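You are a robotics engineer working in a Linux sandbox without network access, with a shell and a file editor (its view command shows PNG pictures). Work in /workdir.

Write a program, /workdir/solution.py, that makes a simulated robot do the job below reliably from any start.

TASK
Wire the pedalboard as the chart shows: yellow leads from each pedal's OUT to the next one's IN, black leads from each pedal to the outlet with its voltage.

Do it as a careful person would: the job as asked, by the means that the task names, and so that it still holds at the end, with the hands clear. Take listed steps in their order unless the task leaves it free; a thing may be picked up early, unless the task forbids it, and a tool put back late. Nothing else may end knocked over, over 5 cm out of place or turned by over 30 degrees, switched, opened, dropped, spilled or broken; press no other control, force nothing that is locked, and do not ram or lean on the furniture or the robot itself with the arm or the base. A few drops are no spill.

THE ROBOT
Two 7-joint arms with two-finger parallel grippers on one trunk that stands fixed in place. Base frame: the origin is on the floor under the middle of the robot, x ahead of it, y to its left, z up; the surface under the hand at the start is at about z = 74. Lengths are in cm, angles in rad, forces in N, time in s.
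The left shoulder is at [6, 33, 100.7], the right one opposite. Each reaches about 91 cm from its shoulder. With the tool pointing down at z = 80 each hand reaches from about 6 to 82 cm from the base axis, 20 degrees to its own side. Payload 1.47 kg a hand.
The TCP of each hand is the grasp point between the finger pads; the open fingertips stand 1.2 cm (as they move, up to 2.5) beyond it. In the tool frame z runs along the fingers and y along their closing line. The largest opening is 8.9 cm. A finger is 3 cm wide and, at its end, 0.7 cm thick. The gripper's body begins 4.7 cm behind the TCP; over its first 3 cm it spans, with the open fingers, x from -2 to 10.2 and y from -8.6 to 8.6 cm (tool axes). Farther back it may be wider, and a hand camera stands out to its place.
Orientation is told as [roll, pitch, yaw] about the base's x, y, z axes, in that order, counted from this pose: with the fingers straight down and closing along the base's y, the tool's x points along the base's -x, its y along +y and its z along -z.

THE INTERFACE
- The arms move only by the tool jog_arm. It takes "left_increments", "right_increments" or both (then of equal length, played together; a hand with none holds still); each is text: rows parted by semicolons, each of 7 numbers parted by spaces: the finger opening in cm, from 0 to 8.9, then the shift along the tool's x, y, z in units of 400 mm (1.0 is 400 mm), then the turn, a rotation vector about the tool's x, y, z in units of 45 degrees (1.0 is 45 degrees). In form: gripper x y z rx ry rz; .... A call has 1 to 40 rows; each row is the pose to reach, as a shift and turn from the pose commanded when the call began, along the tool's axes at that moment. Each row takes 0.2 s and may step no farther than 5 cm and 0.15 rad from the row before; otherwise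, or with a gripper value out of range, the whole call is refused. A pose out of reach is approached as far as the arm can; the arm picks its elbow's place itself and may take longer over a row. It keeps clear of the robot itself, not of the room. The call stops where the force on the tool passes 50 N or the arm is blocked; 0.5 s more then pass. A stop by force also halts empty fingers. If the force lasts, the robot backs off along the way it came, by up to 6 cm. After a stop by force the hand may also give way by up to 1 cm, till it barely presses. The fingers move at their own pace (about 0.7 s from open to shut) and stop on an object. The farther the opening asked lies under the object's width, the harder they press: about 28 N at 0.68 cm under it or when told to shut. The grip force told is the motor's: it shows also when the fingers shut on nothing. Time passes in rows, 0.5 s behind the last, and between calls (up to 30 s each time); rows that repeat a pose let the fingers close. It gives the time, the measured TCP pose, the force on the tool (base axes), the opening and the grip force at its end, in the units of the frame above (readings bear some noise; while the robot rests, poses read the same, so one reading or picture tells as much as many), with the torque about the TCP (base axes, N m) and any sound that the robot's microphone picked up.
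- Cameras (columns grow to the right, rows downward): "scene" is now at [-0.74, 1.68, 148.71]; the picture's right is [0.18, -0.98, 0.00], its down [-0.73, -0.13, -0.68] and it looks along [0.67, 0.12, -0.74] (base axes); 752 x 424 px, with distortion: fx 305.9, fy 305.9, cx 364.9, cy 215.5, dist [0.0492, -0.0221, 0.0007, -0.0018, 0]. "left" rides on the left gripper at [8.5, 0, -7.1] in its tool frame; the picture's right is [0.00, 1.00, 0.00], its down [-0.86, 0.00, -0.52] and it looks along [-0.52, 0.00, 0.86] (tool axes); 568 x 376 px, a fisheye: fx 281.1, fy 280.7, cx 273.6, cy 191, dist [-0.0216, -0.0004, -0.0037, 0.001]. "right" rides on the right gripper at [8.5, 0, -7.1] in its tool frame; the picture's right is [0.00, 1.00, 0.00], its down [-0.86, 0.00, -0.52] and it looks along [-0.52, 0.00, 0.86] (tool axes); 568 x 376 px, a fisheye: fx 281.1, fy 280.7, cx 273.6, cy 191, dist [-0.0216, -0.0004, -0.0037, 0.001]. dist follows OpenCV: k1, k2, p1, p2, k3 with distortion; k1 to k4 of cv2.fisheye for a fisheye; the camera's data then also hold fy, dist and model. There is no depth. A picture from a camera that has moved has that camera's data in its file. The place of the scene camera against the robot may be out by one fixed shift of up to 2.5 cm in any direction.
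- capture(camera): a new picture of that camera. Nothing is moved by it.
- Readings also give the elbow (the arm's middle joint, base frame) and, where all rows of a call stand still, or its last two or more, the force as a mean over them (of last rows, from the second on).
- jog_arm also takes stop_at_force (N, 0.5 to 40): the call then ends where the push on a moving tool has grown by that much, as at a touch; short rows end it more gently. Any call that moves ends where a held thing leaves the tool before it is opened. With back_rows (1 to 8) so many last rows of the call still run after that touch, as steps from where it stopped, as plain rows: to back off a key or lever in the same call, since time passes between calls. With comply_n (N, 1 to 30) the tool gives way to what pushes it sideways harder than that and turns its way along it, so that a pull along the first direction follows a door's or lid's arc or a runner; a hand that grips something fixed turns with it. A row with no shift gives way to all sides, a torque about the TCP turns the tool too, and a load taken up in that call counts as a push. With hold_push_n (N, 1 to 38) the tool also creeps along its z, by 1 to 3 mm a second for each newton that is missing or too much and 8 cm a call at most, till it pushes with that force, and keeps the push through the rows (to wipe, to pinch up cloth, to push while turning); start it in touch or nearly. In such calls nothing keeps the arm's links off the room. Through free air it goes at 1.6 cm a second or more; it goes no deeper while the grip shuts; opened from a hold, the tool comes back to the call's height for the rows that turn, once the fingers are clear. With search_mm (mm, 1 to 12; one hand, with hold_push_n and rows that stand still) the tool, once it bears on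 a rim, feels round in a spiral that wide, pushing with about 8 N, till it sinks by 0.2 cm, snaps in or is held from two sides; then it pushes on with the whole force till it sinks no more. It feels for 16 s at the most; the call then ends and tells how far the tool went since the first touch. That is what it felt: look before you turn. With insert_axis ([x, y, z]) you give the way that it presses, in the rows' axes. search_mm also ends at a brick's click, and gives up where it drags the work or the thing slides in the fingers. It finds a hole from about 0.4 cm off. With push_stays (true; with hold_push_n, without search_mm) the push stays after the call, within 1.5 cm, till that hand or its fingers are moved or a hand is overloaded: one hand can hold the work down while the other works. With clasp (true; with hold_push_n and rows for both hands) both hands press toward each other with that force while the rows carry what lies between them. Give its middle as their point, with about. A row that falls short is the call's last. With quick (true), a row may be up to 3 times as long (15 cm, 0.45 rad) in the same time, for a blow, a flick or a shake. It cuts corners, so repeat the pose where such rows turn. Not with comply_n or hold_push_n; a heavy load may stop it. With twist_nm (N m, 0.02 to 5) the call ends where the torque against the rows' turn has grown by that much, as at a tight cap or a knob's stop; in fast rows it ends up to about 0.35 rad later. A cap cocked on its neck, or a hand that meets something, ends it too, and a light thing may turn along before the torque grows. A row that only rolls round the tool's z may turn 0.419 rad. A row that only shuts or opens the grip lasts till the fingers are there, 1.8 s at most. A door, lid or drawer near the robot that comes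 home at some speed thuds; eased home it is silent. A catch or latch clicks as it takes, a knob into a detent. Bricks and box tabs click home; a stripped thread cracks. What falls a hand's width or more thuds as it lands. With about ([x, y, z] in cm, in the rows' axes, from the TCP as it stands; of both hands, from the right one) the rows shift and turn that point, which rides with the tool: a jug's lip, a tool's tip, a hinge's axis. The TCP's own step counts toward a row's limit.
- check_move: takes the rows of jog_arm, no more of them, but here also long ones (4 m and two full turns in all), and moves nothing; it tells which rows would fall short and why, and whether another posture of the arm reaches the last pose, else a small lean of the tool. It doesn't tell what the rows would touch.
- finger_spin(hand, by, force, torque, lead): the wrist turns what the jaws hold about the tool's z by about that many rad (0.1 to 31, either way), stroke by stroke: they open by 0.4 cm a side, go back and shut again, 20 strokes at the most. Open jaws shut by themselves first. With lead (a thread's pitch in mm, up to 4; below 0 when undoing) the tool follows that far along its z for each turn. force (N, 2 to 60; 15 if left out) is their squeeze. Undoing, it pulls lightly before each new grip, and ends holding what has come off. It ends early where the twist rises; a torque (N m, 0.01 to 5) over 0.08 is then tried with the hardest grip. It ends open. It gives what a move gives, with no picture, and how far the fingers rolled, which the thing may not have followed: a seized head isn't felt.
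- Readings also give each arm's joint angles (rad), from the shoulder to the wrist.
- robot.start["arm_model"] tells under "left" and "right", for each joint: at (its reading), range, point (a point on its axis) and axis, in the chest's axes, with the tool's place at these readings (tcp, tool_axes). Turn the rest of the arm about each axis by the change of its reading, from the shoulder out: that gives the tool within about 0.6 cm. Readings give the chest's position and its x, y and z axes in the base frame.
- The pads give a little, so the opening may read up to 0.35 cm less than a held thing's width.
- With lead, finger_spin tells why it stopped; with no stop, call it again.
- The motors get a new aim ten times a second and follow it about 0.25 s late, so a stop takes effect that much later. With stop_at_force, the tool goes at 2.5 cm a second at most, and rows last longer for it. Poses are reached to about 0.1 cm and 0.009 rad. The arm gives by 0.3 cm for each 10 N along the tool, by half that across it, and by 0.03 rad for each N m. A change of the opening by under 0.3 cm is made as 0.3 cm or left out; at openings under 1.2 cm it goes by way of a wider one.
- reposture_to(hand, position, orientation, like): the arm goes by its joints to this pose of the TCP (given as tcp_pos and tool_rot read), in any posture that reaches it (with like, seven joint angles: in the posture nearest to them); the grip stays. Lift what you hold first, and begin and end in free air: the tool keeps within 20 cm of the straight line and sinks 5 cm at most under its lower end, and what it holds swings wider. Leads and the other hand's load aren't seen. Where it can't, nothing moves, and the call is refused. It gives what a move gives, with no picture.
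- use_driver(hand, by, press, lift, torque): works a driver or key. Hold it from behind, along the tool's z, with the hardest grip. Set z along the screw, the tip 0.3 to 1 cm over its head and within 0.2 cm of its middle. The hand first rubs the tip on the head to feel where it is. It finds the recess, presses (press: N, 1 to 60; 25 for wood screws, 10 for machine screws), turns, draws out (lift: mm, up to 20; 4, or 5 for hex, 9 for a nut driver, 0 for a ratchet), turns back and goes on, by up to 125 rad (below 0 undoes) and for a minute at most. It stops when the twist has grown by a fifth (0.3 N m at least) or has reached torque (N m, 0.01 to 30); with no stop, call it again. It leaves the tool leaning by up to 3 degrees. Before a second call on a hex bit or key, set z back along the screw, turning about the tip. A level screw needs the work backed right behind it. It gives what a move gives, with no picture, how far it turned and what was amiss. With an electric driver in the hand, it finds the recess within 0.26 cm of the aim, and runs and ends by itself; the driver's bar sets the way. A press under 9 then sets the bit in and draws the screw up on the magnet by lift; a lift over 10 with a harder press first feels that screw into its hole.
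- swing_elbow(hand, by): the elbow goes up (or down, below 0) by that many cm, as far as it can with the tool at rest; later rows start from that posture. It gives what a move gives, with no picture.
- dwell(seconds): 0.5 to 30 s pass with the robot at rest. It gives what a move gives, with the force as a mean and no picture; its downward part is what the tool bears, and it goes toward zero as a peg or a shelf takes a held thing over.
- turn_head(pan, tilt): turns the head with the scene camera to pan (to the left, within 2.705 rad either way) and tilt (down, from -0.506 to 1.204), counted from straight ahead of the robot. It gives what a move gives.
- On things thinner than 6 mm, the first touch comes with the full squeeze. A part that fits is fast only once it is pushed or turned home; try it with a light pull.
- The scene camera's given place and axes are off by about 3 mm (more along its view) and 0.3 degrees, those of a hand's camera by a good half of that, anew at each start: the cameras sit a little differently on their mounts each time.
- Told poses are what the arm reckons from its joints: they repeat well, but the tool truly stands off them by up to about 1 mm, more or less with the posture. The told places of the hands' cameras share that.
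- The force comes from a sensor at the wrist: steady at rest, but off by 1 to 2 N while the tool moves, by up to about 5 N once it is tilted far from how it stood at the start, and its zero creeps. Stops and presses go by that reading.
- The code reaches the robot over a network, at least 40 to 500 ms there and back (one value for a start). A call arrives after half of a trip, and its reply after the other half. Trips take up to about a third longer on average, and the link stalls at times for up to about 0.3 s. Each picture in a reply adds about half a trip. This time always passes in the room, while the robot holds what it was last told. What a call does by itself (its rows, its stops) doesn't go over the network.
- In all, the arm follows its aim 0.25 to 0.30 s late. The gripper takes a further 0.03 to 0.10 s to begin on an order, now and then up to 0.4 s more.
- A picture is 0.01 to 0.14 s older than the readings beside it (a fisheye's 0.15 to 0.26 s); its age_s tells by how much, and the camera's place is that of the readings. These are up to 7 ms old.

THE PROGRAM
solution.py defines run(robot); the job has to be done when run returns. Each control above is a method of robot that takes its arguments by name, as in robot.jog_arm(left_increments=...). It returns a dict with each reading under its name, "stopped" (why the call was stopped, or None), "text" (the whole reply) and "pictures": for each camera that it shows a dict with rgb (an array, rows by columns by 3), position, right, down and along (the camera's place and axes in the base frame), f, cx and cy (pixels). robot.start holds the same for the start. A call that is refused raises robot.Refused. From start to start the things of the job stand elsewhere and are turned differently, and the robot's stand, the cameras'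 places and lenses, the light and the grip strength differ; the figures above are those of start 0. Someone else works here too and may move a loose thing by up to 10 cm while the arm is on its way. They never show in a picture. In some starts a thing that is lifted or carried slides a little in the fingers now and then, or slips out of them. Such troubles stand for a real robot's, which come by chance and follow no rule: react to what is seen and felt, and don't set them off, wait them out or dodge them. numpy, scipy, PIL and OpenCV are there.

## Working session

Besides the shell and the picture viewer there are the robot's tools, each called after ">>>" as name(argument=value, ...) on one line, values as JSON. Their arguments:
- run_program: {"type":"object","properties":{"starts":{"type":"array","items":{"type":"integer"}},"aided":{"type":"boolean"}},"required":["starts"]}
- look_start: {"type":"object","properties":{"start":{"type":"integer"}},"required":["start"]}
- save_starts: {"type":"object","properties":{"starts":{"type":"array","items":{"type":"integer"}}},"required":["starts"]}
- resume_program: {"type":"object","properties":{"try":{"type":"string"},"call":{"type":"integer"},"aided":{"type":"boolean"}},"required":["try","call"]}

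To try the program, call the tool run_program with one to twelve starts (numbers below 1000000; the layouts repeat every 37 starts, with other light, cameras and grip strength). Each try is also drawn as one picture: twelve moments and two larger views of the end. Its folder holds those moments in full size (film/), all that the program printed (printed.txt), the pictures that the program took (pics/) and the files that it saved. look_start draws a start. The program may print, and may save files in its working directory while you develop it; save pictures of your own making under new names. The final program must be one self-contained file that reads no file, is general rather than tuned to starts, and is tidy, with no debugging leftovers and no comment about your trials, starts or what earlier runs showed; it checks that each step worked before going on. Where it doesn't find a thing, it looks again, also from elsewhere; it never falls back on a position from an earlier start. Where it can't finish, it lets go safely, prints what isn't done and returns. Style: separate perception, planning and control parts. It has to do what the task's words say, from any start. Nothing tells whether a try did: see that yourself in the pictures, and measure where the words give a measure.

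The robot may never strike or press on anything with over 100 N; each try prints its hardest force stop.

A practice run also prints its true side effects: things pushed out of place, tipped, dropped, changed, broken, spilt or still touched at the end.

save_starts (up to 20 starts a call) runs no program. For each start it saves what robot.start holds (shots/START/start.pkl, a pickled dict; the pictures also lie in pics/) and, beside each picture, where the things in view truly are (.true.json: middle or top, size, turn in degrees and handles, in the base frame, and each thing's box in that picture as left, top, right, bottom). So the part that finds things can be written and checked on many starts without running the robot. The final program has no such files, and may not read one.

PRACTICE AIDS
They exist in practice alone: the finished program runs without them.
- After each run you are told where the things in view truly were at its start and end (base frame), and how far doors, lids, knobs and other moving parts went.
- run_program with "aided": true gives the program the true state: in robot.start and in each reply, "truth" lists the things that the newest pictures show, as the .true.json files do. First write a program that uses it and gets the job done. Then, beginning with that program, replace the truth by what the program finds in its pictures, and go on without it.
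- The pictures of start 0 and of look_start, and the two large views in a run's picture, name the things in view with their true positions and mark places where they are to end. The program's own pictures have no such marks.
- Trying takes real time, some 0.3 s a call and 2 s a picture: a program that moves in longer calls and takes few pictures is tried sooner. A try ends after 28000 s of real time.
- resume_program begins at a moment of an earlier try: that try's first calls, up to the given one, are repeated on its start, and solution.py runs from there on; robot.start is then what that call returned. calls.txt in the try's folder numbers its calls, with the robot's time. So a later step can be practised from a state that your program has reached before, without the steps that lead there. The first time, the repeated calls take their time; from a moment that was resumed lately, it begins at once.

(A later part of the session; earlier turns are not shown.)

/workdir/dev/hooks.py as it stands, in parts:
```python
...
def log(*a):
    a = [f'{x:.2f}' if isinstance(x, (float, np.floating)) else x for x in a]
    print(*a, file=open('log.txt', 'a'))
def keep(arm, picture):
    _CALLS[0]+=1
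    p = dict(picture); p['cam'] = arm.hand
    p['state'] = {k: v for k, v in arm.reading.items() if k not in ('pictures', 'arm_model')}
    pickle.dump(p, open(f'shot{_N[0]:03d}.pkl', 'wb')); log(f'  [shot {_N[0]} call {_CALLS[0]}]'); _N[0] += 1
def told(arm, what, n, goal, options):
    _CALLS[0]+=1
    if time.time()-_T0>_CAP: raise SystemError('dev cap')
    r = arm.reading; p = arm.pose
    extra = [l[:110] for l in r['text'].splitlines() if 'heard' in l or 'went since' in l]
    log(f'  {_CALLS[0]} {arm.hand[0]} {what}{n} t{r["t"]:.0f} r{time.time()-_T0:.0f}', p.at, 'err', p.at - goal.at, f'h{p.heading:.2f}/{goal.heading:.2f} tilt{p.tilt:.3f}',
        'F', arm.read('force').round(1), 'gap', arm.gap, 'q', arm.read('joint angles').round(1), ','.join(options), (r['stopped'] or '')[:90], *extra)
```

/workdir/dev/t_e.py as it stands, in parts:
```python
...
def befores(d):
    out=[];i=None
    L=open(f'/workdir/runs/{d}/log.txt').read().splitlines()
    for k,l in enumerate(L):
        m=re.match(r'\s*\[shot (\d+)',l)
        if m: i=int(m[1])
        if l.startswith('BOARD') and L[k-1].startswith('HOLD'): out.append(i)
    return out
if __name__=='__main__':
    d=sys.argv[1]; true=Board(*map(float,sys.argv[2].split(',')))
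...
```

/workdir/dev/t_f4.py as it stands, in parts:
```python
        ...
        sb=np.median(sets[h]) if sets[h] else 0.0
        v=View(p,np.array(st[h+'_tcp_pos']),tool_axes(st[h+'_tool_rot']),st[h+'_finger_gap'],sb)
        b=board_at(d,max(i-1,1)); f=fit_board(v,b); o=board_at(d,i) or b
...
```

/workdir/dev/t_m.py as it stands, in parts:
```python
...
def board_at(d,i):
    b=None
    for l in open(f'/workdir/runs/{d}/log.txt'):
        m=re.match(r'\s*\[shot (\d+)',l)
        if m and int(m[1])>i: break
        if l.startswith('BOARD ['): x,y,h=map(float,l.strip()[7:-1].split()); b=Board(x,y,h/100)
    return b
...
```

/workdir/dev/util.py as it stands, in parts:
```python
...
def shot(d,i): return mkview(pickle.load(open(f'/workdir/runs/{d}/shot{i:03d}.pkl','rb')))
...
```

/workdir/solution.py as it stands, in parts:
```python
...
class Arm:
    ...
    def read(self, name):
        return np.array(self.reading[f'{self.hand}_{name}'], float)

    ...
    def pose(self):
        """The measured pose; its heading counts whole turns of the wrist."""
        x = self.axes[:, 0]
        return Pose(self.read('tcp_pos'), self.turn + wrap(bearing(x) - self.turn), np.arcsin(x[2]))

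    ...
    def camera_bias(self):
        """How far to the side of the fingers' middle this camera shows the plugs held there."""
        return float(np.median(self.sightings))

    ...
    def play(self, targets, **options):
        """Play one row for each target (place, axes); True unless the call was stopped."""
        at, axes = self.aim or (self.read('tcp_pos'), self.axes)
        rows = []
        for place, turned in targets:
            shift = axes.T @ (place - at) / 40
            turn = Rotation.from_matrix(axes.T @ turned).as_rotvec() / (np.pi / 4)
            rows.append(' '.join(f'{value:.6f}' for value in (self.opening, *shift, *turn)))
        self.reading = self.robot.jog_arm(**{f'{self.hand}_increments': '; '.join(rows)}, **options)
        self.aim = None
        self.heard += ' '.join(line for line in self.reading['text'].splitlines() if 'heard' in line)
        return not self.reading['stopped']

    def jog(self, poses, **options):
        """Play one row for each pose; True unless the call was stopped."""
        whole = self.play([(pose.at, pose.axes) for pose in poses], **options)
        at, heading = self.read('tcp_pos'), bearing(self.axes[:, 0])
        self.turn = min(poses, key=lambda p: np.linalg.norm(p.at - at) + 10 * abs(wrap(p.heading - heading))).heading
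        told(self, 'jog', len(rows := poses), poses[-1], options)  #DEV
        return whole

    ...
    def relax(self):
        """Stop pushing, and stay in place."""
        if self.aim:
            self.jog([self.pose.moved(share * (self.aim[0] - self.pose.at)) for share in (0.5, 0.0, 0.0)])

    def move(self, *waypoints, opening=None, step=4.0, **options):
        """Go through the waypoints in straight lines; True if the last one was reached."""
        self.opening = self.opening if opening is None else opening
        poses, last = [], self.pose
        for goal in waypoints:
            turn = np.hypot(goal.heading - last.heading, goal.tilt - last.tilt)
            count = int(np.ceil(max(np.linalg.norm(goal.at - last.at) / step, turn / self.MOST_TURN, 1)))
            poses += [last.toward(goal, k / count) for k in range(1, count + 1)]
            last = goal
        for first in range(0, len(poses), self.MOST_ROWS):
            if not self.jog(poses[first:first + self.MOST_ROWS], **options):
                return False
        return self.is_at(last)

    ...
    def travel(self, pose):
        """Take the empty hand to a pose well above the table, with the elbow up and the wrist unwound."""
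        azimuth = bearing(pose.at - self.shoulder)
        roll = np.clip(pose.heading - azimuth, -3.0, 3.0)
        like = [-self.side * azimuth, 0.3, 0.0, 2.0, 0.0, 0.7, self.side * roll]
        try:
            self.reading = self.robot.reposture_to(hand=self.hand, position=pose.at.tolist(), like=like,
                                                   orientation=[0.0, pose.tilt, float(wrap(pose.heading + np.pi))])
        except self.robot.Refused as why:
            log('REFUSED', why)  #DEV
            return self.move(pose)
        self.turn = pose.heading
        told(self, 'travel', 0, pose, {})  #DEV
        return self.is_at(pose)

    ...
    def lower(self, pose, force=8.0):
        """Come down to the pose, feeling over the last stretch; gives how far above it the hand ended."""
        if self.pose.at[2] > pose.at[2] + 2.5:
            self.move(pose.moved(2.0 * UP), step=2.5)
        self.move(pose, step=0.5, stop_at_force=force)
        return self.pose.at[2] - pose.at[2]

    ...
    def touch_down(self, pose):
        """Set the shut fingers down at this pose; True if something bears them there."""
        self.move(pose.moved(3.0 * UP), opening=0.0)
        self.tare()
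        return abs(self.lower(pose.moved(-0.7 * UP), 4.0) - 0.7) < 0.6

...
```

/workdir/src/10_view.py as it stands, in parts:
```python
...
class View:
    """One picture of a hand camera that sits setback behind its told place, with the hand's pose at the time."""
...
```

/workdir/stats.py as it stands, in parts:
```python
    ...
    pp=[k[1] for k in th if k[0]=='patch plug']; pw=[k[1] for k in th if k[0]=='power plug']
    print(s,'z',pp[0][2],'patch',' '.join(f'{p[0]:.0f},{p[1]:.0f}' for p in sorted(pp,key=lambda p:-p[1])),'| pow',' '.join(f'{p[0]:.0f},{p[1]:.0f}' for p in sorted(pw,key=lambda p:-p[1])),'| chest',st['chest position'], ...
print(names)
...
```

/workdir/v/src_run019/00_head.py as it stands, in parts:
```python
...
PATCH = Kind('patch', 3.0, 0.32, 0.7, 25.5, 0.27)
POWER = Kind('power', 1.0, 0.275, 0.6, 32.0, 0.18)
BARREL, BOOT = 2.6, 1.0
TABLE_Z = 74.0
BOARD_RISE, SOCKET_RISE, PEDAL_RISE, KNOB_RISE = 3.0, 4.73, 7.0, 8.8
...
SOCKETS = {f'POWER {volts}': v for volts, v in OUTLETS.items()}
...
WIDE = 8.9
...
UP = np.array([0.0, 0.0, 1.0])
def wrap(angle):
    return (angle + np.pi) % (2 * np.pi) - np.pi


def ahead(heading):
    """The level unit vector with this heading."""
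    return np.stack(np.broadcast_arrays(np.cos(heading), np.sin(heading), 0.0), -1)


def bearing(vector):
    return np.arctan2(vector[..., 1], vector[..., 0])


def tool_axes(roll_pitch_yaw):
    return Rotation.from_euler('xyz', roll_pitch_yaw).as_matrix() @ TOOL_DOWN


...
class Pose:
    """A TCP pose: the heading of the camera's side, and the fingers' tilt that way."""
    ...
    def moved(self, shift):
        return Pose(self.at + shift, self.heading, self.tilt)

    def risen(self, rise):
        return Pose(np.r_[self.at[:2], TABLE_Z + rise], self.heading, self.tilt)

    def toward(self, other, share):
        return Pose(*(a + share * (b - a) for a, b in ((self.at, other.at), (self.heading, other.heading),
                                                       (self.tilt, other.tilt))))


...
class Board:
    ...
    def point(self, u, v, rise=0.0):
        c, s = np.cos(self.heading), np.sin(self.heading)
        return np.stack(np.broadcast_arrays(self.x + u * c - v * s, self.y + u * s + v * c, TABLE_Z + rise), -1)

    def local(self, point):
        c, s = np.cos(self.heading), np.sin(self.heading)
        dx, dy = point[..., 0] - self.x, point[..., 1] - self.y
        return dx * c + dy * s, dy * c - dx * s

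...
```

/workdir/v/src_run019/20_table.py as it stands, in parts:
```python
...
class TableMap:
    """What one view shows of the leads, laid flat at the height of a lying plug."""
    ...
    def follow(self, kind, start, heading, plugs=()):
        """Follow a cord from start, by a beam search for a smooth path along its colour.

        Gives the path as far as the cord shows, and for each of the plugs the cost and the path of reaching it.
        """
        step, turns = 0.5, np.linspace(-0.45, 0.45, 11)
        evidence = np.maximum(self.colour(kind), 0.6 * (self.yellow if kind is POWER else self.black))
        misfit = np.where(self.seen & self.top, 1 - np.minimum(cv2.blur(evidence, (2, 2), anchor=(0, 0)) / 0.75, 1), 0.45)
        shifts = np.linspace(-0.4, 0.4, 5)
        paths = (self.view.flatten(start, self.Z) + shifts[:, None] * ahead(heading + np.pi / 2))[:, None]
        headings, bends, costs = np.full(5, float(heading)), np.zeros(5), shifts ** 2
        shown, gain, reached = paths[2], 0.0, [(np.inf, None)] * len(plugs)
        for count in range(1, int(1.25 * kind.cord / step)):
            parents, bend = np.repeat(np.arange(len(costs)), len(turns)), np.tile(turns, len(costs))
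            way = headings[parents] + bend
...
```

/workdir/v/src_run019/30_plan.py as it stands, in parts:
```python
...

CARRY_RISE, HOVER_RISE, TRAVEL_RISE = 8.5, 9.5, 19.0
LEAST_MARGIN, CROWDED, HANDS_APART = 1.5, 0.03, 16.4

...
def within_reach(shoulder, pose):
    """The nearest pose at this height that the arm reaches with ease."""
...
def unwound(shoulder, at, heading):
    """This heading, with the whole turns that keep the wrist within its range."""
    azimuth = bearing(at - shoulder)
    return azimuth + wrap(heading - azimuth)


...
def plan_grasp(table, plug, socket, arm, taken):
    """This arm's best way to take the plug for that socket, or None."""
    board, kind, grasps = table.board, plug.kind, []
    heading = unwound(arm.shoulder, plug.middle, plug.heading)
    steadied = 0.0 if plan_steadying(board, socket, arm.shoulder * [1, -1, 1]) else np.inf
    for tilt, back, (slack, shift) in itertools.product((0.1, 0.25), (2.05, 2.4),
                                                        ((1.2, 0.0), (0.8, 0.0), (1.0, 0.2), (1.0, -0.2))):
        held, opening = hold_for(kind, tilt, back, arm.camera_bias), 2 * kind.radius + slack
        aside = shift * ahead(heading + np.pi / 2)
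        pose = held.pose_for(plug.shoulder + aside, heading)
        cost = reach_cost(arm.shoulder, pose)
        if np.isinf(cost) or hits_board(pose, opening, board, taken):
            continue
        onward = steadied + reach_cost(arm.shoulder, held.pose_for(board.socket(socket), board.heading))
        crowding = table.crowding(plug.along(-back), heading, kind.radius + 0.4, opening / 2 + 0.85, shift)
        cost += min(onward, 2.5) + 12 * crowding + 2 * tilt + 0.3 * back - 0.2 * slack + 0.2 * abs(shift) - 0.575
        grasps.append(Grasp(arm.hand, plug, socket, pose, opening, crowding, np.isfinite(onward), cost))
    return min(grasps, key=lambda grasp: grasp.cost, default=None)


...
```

View /workdir/v/a.png

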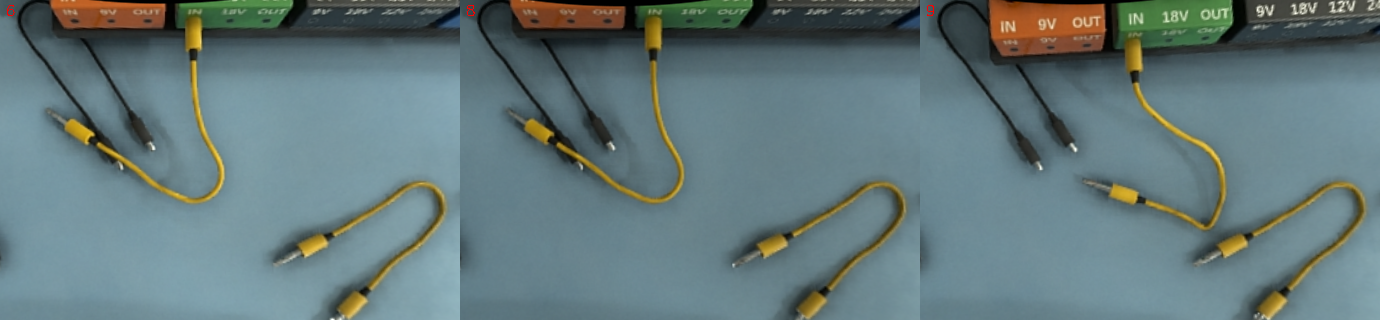

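```bash
cd /workdir; cat > src/40_control.py <<'E'
# --------------------------------------------------------------------- control


class Arm:
    """One arm with its gripper and its camera; what the robot hears goes into the shared set of sounds."""
    MOST_ROWS, MOST_TURN = 40, 0.14

    def __init__(self, robot, hand, sounds):
        self.robot, self.hand, self.sounds = robot, hand, sounds
        self.side = 1 if hand == 'left' else -1
        self.shoulder = np.array(robot.start['chest position']) + [6.0, 33.0 * self.side, 0.0]
        self.reading, self.opening = robot.start, WIDE
        self.turn = -np.pi * self.side
        self.sightings, self.setbacks = [0.0], [0.0]
        self.aim, self.rest = None, 0.0

    def read(self, name):
        return np.array(self.reading[f'{self.hand}_{name}'], float)

    def listen(self, reply):
        self.sounds.update(sound for sound in ('snap', 'pop') if sound in str(reply.get('heard')))
        return reply

    @property
    def axes(self):
        return tool_axes(self.read('tool_rot'))

    @property
    def pose(self):
        """The measured pose; its heading counts whole turns of the wrist."""
        x = self.axes[:, 0]
        return Pose(self.read('tcp_pos'), self.turn + wrap(bearing(x) - self.turn), np.arcsin(x[2]))

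    @property
    def gap(self):
        return float(self.read('finger_gap'))

    @property
    def camera_bias(self):
        """How far to the side of the fingers' middle this camera shows the plugs held there."""
        return float(np.median(self.sightings))

    def look(self):
        picture = self.listen(self.robot.capture(camera=self.hand))['pictures'][self.hand]
        keep(self, picture)  #DEV
        return View(picture, self.read('tcp_pos'), self.axes, self.gap, np.median(self.setbacks))

    def play(self, targets, **options):
        """Play one row for each target (place, axes); True unless the call was stopped."""
        at, axes = self.aim or (self.read('tcp_pos'), self.axes)
        rows = []
        for place, turned in targets:
            shift = axes.T @ (place - at) / 40
            turn = Rotation.from_matrix(axes.T @ turned).as_rotvec() / (np.pi / 4)
            rows.append(' '.join(f'{value:.6f}' for value in (self.opening, *shift, *turn)))
        self.reading = self.listen(self.robot.jog_arm(**{f'{self.hand}_increments': '; '.join(rows)}, **options))
        self.aim = None
        return not self.reading['stopped']

    def jog(self, poses, **options):
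        """Play one row for each pose; True unless the call was stopped."""
        whole = self.play([(pose.at, pose.axes) for pose in poses], **options)
        at, heading = self.read('tcp_pos'), bearing(self.axes[:, 0])
        self.turn = min(poses, key=lambda p: np.linalg.norm(p.at - at) + 10 * abs(wrap(p.heading - heading))).heading
        told(self, 'jog', len(poses), poses[-1], options)  #DEV
        return whole

    def nudge(self, shift, turn=np.zeros(3), shares=(1.0, 1.0)):
        """Shift and turn the aim, which a loaded arm falls short of; True unless the call was stopped."""
        at, axes = self.aim or (self.read('tcp_pos'), self.axes)
        aims = [(at + share * shift, Rotation.from_rotvec(share * turn).as_matrix() @ axes) for share in shares]
        if self.play(aims):
            self.aim = aims[-1]
        told(self, 'nudge', len(aims), Pose(aims[-1][0], 0.0), {})  #DEV
        return bool(self.aim)

    def relax(self):
        """Stop pushing, and stay in place."""
        if self.aim:
            self.jog([self.pose.moved(share * (self.aim[0] - self.pose.at)) for share in (0.5, 0.0, 0.0)])

    def move(self, *waypoints, opening=None, step=4.0, **options):
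        """Go through the waypoints in straight lines; True if the last one was reached."""
        self.opening = self.opening if opening is None else opening
        poses, last = [], self.pose
        for goal in waypoints:
            turn = np.hypot(goal.heading - last.heading, goal.tilt - last.tilt)
            count = int(np.ceil(max(np.linalg.norm(goal.at - last.at) / step, turn / self.MOST_TURN, 1)))
            poses += [last.toward(goal, k / count) for k in range(1, count + 1)]
            last = goal
        for first in range(0, len(poses), self.MOST_ROWS):
            if not self.jog(poses[first:first + self.MOST_ROWS], **options):
                return False
        return self.is_at(last)

    def is_at(self, pose, within=0.5):
        now = self.pose
        return np.linalg.norm(now.at - pose.at) < within and abs(now.heading - pose.heading) < 0.05

    def grip(self, opening):
        self.move(self.pose, opening=opening)

    def travel(self, pose):
        """Take the empty hand to a pose well above the table, with the elbow up and the wrist unwound."""
        azimuth = bearing(pose.at - self.shoulder)
        roll = np.clip(pose.heading - azimuth, -3.0, 3.0)
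        like = [-self.side * azimuth, 0.3, 0.0, 2.0, 0.0, 0.7, self.side * roll]
        try:
            self.reading = self.listen(self.robot.reposture_to(
                hand=self.hand, position=pose.at.tolist(), like=like,
                orientation=[0.0, pose.tilt, float(wrap(pose.heading + np.pi))]))
        except self.robot.Refused as why:
            log('REFUSED', why); _CALLS[0] += 1  #DEV
            return self.move(pose)
        self.turn = pose.heading
        told(self, 'travel', 0, pose, {})  #DEV
        return self.is_at(pose)

    def settle(self, pose):
        """Take out what the last move left over, and note the force at rest."""
        for _ in range(2):
            if np.linalg.norm(self.pose.at - pose.at) > 0.1:
                self.jog([pose])
        self.rest = self.read('force')

    def lower(self, pose, force=8.0):
        """Come down to the pose, feeling over the last stretch; gives how far above it the hand ended."""
        if self.pose.at[2] > pose.at[2] + 2.5:
            self.move(pose.moved(2.0 * UP), step=2.5)
        self.move(pose, step=0.5, stop_at_force=force)
        return self.pose.at[2] - pose.at[2]

    def withdraw(self):
        """Take the fingers straight up clear of the board, and open them wide there so that no cord stays caught."""
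        pose = self.pose
        if pose.at[2] < TABLE_Z + CLEAR_RISE - 0.5:
            pose = pose.risen(CLEAR_RISE)
            self.move(pose)
        if pose.at[2] < TABLE_Z + TRAVEL_RISE - 0.5:
            self.move(pose, within_reach(self.shoulder, pose.risen(TRAVEL_RISE)), opening=WIDE, step=2.5)

    def let_go(self, kind):
        self.grip(2 * kind.radius + 0.7)
        self.withdraw()

    def touch_down(self, pose):
        """Set the shut fingers down at this pose; True if something bears them there."""
        self.move(pose.moved(3.0 * UP), opening=0.0, step=2.5)
        return abs(self.lower(pose.moved(-0.7 * UP), 4.0) - 0.7) < 0.6

    def press_down(self, backward):
        """Press with 25 to 35 N on what the fingers rest on, drawing a little backward, until relaxed."""
        way = 0.21 * (backward - ahead(self.pose.heading)) - UP
        return any(self.nudge(depth * way / np.linalg.norm(way), shares=(0.5, 1.0, 1.0)) for depth in (3.25, 2.6))

    def push_home(self, home, pin, most):
        """Push the plug on in small steps, straight and giving way to side loads, until it snaps in or sticks."""
        way = ahead(home.heading)
        for _ in range(16):
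            force = self.read('force') - self.rest
            push, short = -force @ way, (home.at - self.pose.at) @ way
            log('  PUSH', short, force, self.pose.tilt - home.tilt, self.pose.heading - home.heading, self.gap, 'other', np.array(self.reading[('left' if self.side < 0 else 'right') + '_force']))  #DEV
            if 'snap' in self.sounds or short < -0.8 or push > (most if short < pin - 0.35 else 14.0):
                break
            straighten = 0.7 * Rotation.from_matrix(home.axes @ self.axes.T).as_rotvec()
            if not self.nudge(0.4 * way + (force + push * way) / 22, straighten):
                break
        self.relax()
E
python - <<'E'
def sub(path, old, new, count=1):
    s=open(path).read()
    assert s.count(old)>=1, (path, old)
    open(path,'w').write(s.replace(old,new,count))
P='/workdir/src/30_plan.py'
sub(P,'''CARRY_RISE, HOVER_RISE, TRAVEL_RISE = 8.5, 9.5, 19.0
LEAST_MARGIN, CROWDED, HANDS_APART = 1.5, 0.03, 16.4''','''CARRY_RISE, HOVER_RISE, CLEAR_RISE, TRAVEL_RISE = 8.5, 9.5, 12.5, 19.0
LEAST_MARGIN, CROWDED, HANDS_APART = 1.5, 0.07, 16.4
GRIP_BACK = 2.2''')
sub(P,"(0.1, 0.25), (2.05, 2.4),","(0.1, 0.25), (GRIP_BACK, 2.5),")
sub(P,"- 0.575","- 0.62")
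sub('/workdir/src/20_table.py',"0.6 * (self.yellow if kind is POWER else self.black))","0.41 * (self.yellow if kind is POWER else self.black))")
E
cat > dev/t_ev.py <<'E'
# evidence tables for each SECOND shot
from dev.t_m import *
from dev.hl_util import *
def seconds(d):
    out=[];i=None;link=None
    for l in open(f'/workdir/runs/{d}/log.txt'):
        m=re.match(r'\s*\[shot (\d+)',l)
        if m: i=int(m[1])
        if l.startswith('LINK'):
            s=ast.literal_eval(l[5:l.index(' attempt')]); e=ast.literal_eval(l[l.index('empty')+6:]); a=int(l.split('attempt ')[1].split()[0])
        if l.startswith('SECOND'): out.append((i,[x for x in s if x not in e][0],a))
    return out
if __name__=='__main__':
  for d in sys.argv[1:]:
    print(d); last=None;n=0
    for i,anchor,a in seconds(d):
        n=n+1 if anchor==last else 0; last=anchor
        if n>5: continue
        kind=POWER if anchor[-1]=='V' else PATCH
        b=board_at(d,i); t=TableMap(shot(d,i),b); plugs=t.plugs(kind)
        tail=b.point(-BARREL-BOOT,SOCKETS[anchor],SOCKET_RISE)
        plugs=[p for p in plugs if np.linalg.norm(p.tail-tail)<kind.cord+8]
        shown,reached=t.follow(kind,tail,b.heading+np.pi,plugs)
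        s=f' {i:3d} {anchor:11s} shown{len(shown)/2:4.1f}'
        for p,(c,_) in zip(plugs,reached):
            o=[q for q in plugs if q is not p]
            pc=min([c for c,_ in t.follow(kind,p.tail,p.heading+np.pi,o)[1]],default=99)
            u,v=b.local(p.middle); s+=f' | ({u:.0f},{v:.0f})s{p.score:.2f} {min(c,99):.0f}/{min(pc,99):.0f}'
        print(s)
E
cat dev/hl_util.py; time python -m dev.t_ev 019_start0 019_start26 019_start1 019_start13
```

```text
import re,ast
def clean(l): return re.sub(r'np\.float\d\d\(([^)]*)\)',r'\1',l).replace('np.True_','T').replace('np.False_','F').replace('array','')
def nums(s): return [float(x) for x in re.findall(r'-?\d+\.?\d*(?:e-?\d+)?',s)]
019_start0
   6 PHASER IN   shown28.5 | (-19,-3)s0.99 99/4 | (-16,-1)s0.98 99/4 | (-16,26)s1.00 2/99
  14 DELAY IN    shown28.5 | (-10,-20)s0.99 99/4 | (-6,-19)s1.00 99/5 | (-17,2)s0.99 2/99 | (-4,23)s0.70 99/22 | (-4,19)s0.60 99/46 | (-1,23)s0.58 99/18 | (-6,18)s0.53 99/14 | (-8,22)s0.53 99/21
  22 DELAY OUT   shown27.5 | (-2,-20)s0.51 20/99
  23 DELAY OUT   shown27.5
  24 DELAY OUT   shown28.5 | (-2,-20)s0.60 19/99
  25 DELAY OUT   shown28.5
  26 DELAY OUT   shown28.5 | (-2,-19)s0.58 19/99 | (-1,-6)s0.51 99/99
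  27 DELAY OUT   shown28.5 | (-1,-19)s0.52 18/99
  38 FUZZ 9V     shown35.5 | (-17,37)s0.99 99/2 | (-17,33)s1.00 99/3 | (-2,22)s0.84 4/99
  39 FUZZ 9V     shown35.0 | (-17,33)s0.99 99/3 | (-17,37)s1.00 99/3 | (-1,23)s0.66 9/99
  40 FUZZ 9V     shown35.0 | (-17,37)s1.00 99/2 | (-17,33)s0.99 99/3 | (-1,23)s0.60 11/99
  41 FUZZ 9V     shown34.5 | (-17,37)s0.99 99/3 | (-17,33)s1.00 99/3 | (-1,23)s0.65 9/99
  42 FUZZ 9V     shown35.5 | (-17,37)s1.00 99/3 | (-17,33)s0.99 99/3 | (-2,19)s0.82 6/6 | (-2,21)s0.62 7/6 | (-2,20)s0.53 14/99
  43 FUZZ 9V     shown35.5 | (-17,33)s0.99 46/3 | (-17,37)s0.99 80/2 | (-22,31)s1.00 3/99
  51 PHASER 18V  shown33.5 | (-18,32)s1.00 8/99
  59 REVERB 24V  shown35.5 | (-1,-42)s0.95 99/78 | (-21,-16)s0.99 3/99 | (-1,-38)s0.95 99/72
  67 DELAY 12V   shown35.5 | (-12,-39)s0.96 5/99
  70 DELAY 12V   shown35.5 | (-22,-28)s0.98 7/99
  77 PHASER IN   shown28.5 | (-1,7)s0.55 99/99
  78 PHASER IN   shown28.5 | (-1,17)s0.54 16/31 | (-1,6)s0.58 94/37 | (-1,13)s0.50 43/52
  79 PHASER IN   shown28.0 | (-1,7)s0.51 99/99
  80 PHASER IN   shown28.5 | (-2,5)s0.80 99/99 | (-1,12)s0.53 8/16 | (-1,17)s0.51 16/15
  81 PHASER IN   shown28.0 | (-1,7)s0.61 99/99
  82 PHASER IN   shown28.5 | (-2,5)s0.65 99/99
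 111 DELAY OUT   shown28.5 | (-2,-21)s0.54 20/99
019_start26
   6 PHASER IN   shown28.5 | (-16,26)s0.98 2/99 | (-21,1)s0.94 99/4 | (-17,1)s0.94 99/4
  14 DELAY IN    shown28.5 | (-18,2)s0.98 2/19 | (-19,-15)s0.99 45/2 | (-15,-15)s0.98 20/2 | (-4,23)s0.62 99/52 | (-3,19)s0.52 99/37
  28 REVERB IN   shown28.5 | (-14,-8)s0.95 2/99 | (-1,13)s0.52 99/37 | (-1,-7)s0.51 99/99
  36 FUZZ 9V     shown 2.5 | (-17,36)s0.98 99/3 | (-17,40)s0.98 99/3 | (-4,34)s0.88 99/99
  37 FUZZ 9V     shown 2.0 | (-17,36)s0.96 99/2 | (-17,40)s0.94 99/3 | (-4,34)s0.84 99/85 | (-4,35)s0.87 99/16 | (-3,20)s0.81 83/99
  38 FUZZ 9V     shown 8.0 | (-17,39)s0.95 99/4 | (-17,35)s0.93 99/4 | (-4,34)s0.84 99/99
  39 FUZZ 9V     shown 3.0 | (-17,40)s0.98 99/28 | (-17,36)s0.97 99/42 | (-4,35)s0.64 67/99
  40 FUZZ 9V     shown 2.5 | (-17,40)s0.99 99/3 | (-17,36)s0.98 99/3 | (-4,34)s0.89 99/99
  41 FUZZ 9V     shown 2.0 | (-17,40)s0.95 99/3 | (-4,34)s0.84 99/84 | (-4,35)s0.88 99/16 | (-17,36)s0.93 99/2 | (-3,20)s0.77 83/99
  61 PHASER 18V  shown 8.5 | (-7,29)s0.95 99/99
  62 PHASER 18V  shown19.0 | (-7,29)s0.95 99/99
  63 PHASER 18V  shown32.0 | (-6,29)s0.94 99/99 | (-11,-25)s0.89 99/99
  64 PHASER 18V  shown 4.0 | (-7,29)s0.99 99/99
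  65 PHASER 18V  shown23.0 | (-7,29)s0.95 99/99
  66 PHASER 18V  shown 9.0 | (-7,29)s0.96 99/99
  99 REVERB 24V  shown35.5 | (-14,-39)s0.95 99/7 | (-13,-35)s0.95 99/6 | (-5,-27)s0.92 13/99
 101 REVERB 24V  shown35.5 | (-14,-39)s0.95 99/7 | (-13,-35)s0.93 99/7 | (-5,-27)s0.92 13/99
 103 REVERB 24V  shown35.5 | (-14,-39)s0.95 99/6 | (-13,-35)s0.94 99/6 | (-5,-27)s0.92 14/99
 104 REVERB 24V  shown35.5 | (-14,-39)s0.95 99/6 | (-13,-35)s0.93 34/6 | (-11,-30)s0.92 13/99
 112 DELAY 12V   shown21.5 | (-18,-38)s0.99 99/99 | (-2,8)s0.52 99/54 | (-1,9)s0.54 99/99
 113 DELAY 12V   shown35.5 | (-18,-38)s1.00 16/99
 120 PHASER 18V  shown 9.0 | (-15,23)s0.96 99/99
 121 PHASER 18V  shown20.5 | (-15,23)s0.96 99/56 | (-3,21)s0.79 99/52 | (-3,-9)s0.61 99/17 | (-3,1)s0.58 33/99 | (-3,-5)s0.56 90/18
 122 PHASER 18V  shown 3.5 | (-15,23)s0.97 99/99
 123 PHASER 18V  shown 4.0 | (-15,23)s0.95 99/99
 124 PHASER 18V  shown17.5 | (-15,23)s0.96 99/99 | (-2,-16)s0.60 99/99 | (-1,20)s0.51 99/99
 125 PHASER 18V  shown20.0 | (-15,23)s0.96 99/99 | (-2,-5)s0.63 83/17 | (-2,-9)s0.58 99/53 | (-3,2)s0.51 33/99
019_start1
   6 PHASER IN   shown28.0 | (-20,3)s0.96 99/99 | (-9,26)s0.87 2/99
   8 PHASER IN   shown28.0 | (-20,3)s0.95 99/99 | (-9,26)s0.84 2/99
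   9 PHASER IN   shown28.5 | (-15,14)s0.98 9/15 | (-20,3)s0.94 26/99 | (-1,13)s0.83 49/99 | (-1,25)s0.73 25/61 | (-1,19)s0.59 30/42 | (-1,23)s0.57 24/53 | (-2,13)s0.52 54/30
  17 DELAY IN    shown28.5 | (-18,-16)s0.97 29/3 | (-20,2)s0.95 2/18 | (-4,23)s0.79 99/99 | (-10,24)s0.61 99/9 | (-14,-14)s0.66 19/3
  25 REVERB IN   shown28.5 | (-10,-6)s0.72 2/99
  27 REVERB IN   shown28.5 | (-10,-6)s0.72 2/99
  41 FUZZ 9V     shown35.5 | (-24,33)s0.99 4/99 | (-18,39)s0.91 99/2 | (-19,42)s0.82 99/3
  51 PHASER 18V  shown35.5 | (-24,36)s0.99 4/30 | (-1,24)s0.72 25/99
  63 REVERB 24V  shown30.5 | (-22,-35)s0.99 11/23 | (-10,-27)s0.76 33/87 | (-9,-23)s0.72 31/77
  71 DELAY 12V   shown35.5 | (-26,-24)s0.91 10/99
  73 DELAY 12V   shown35.5 | (-26,-24)s0.91 12/99
019_start13
   6 PHASER IN   shown28.5 | (-16,25)s0.95 2/99 | (-14,1)s0.92 99/3 | (-18,2)s0.90 99/2
  14 DELAY IN    shown28.5 | (-10,-16)s0.99 31/3 | (-14,-17)s0.98 24/3 | (-16,2)s0.97 2/21 | (-4,19)s0.62 99/19 | (-1,19)s0.54 99/75 | (-8,23)s0.60 99/21 | (-0,23)s0.56 99/21 | (-4,23)s0.51 99/26
  22 REVERB IN   shown28.5 | (-10,-8)s0.99 2/99
  30 FUZZ 9V     shown35.5 | (-13,30)s1.00 5/99 | (-21,40)s0.97 47/3 | (-22,36)s0.98 11/3
  38 PHASER 18V  shown34.5 | (-18,35)s1.00 6/99
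  52 REVERB 24V  shown35.5 | (-15,-42)s0.96 99/10 | (-13,-38)s0.94 99/79 | (-2,-22)s0.89 5/99 | (-2,10)s0.54 99/99
  53 REVERB 24V  shown35.5 | (-13,-38)s0.94 99/78 | (-15,-42)s0.96 99/9 | (-1,-20)s0.80 20/99
  54 REVERB 24V  shown35.5 | (-15,-42)s0.96 99/8 | (-13,-38)s0.94 99/7 | (-1,-20)s0.73 19/98 | (-2,-21)s0.59 6/18 | (-2,10)s0.55 99/99
  55 REVERB 24V  shown35.5 | (-15,-42)s0.96 99/10 | (-13,-38)s0.93 99/78 | (-2,-22)s0.77 5/17 | (-1,-20)s0.65 21/99
  56 REVERB 24V  shown35.5 | (-15,-42)s0.97 99/9 | (-13,-38)s0.94 99/78 | (-2,-22)s0.62 5/16 | (-1,-20)s0.63 19/99
  57 REVERB 24V  shown35.5 | (-15,-42)s0.96 99/10 | (-13,-38)s0.95 99/78 | (-2,10)s0.61 99/99 | (-1,-20)s0.59 19/99 | (-2,-21)s0.57 4/17
  73 DELAY 12V   shown35.5 | (-28,-25)s0.99 4/81 | (-1,-21)s0.71 99/85 | (-2,-22)s0.50 99/23
  80 REVERB 24V  shown35.5 | (-2,-22)s0.76 5/18 | (-1,-20)s0.73 20/99 | (-2,9)s0.57 99/36 | (-2,6)s0.51 99/59
  81 REVERB 24V  shown35.5 | (-2,-21)s0.84 5/18 | (-1,-20)s0.72 19/99 | (-2,9)s0.54 99/49 | (-2,6)s0.51 99/59
  82 REVERB 24V  shown35.5 | (-2,-21)s0.82 4/18 | (-1,-20)s0.66 19/99
  83 REVERB 24V  shown35.5 | (-2,-21)s0.78 5/18 | (-1,-20)s0.73 20/99 | (-2,10)s0.59 99/99
  84 REVERB 24V  shown35.5 | (-1,-20)s0.71 20/89 | (-2,-21)s0.61 9/25 | (-2,9)s0.61 99/50 | (-2,6)s0.52 99/59
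  85 REVERB 24V  shown35.5 | (-1,-20)s0.74 21/99 | (-2,-21)s0.66 4/19
real	1m3.427s
user	1m3.546s
sys	0m0.556s
```

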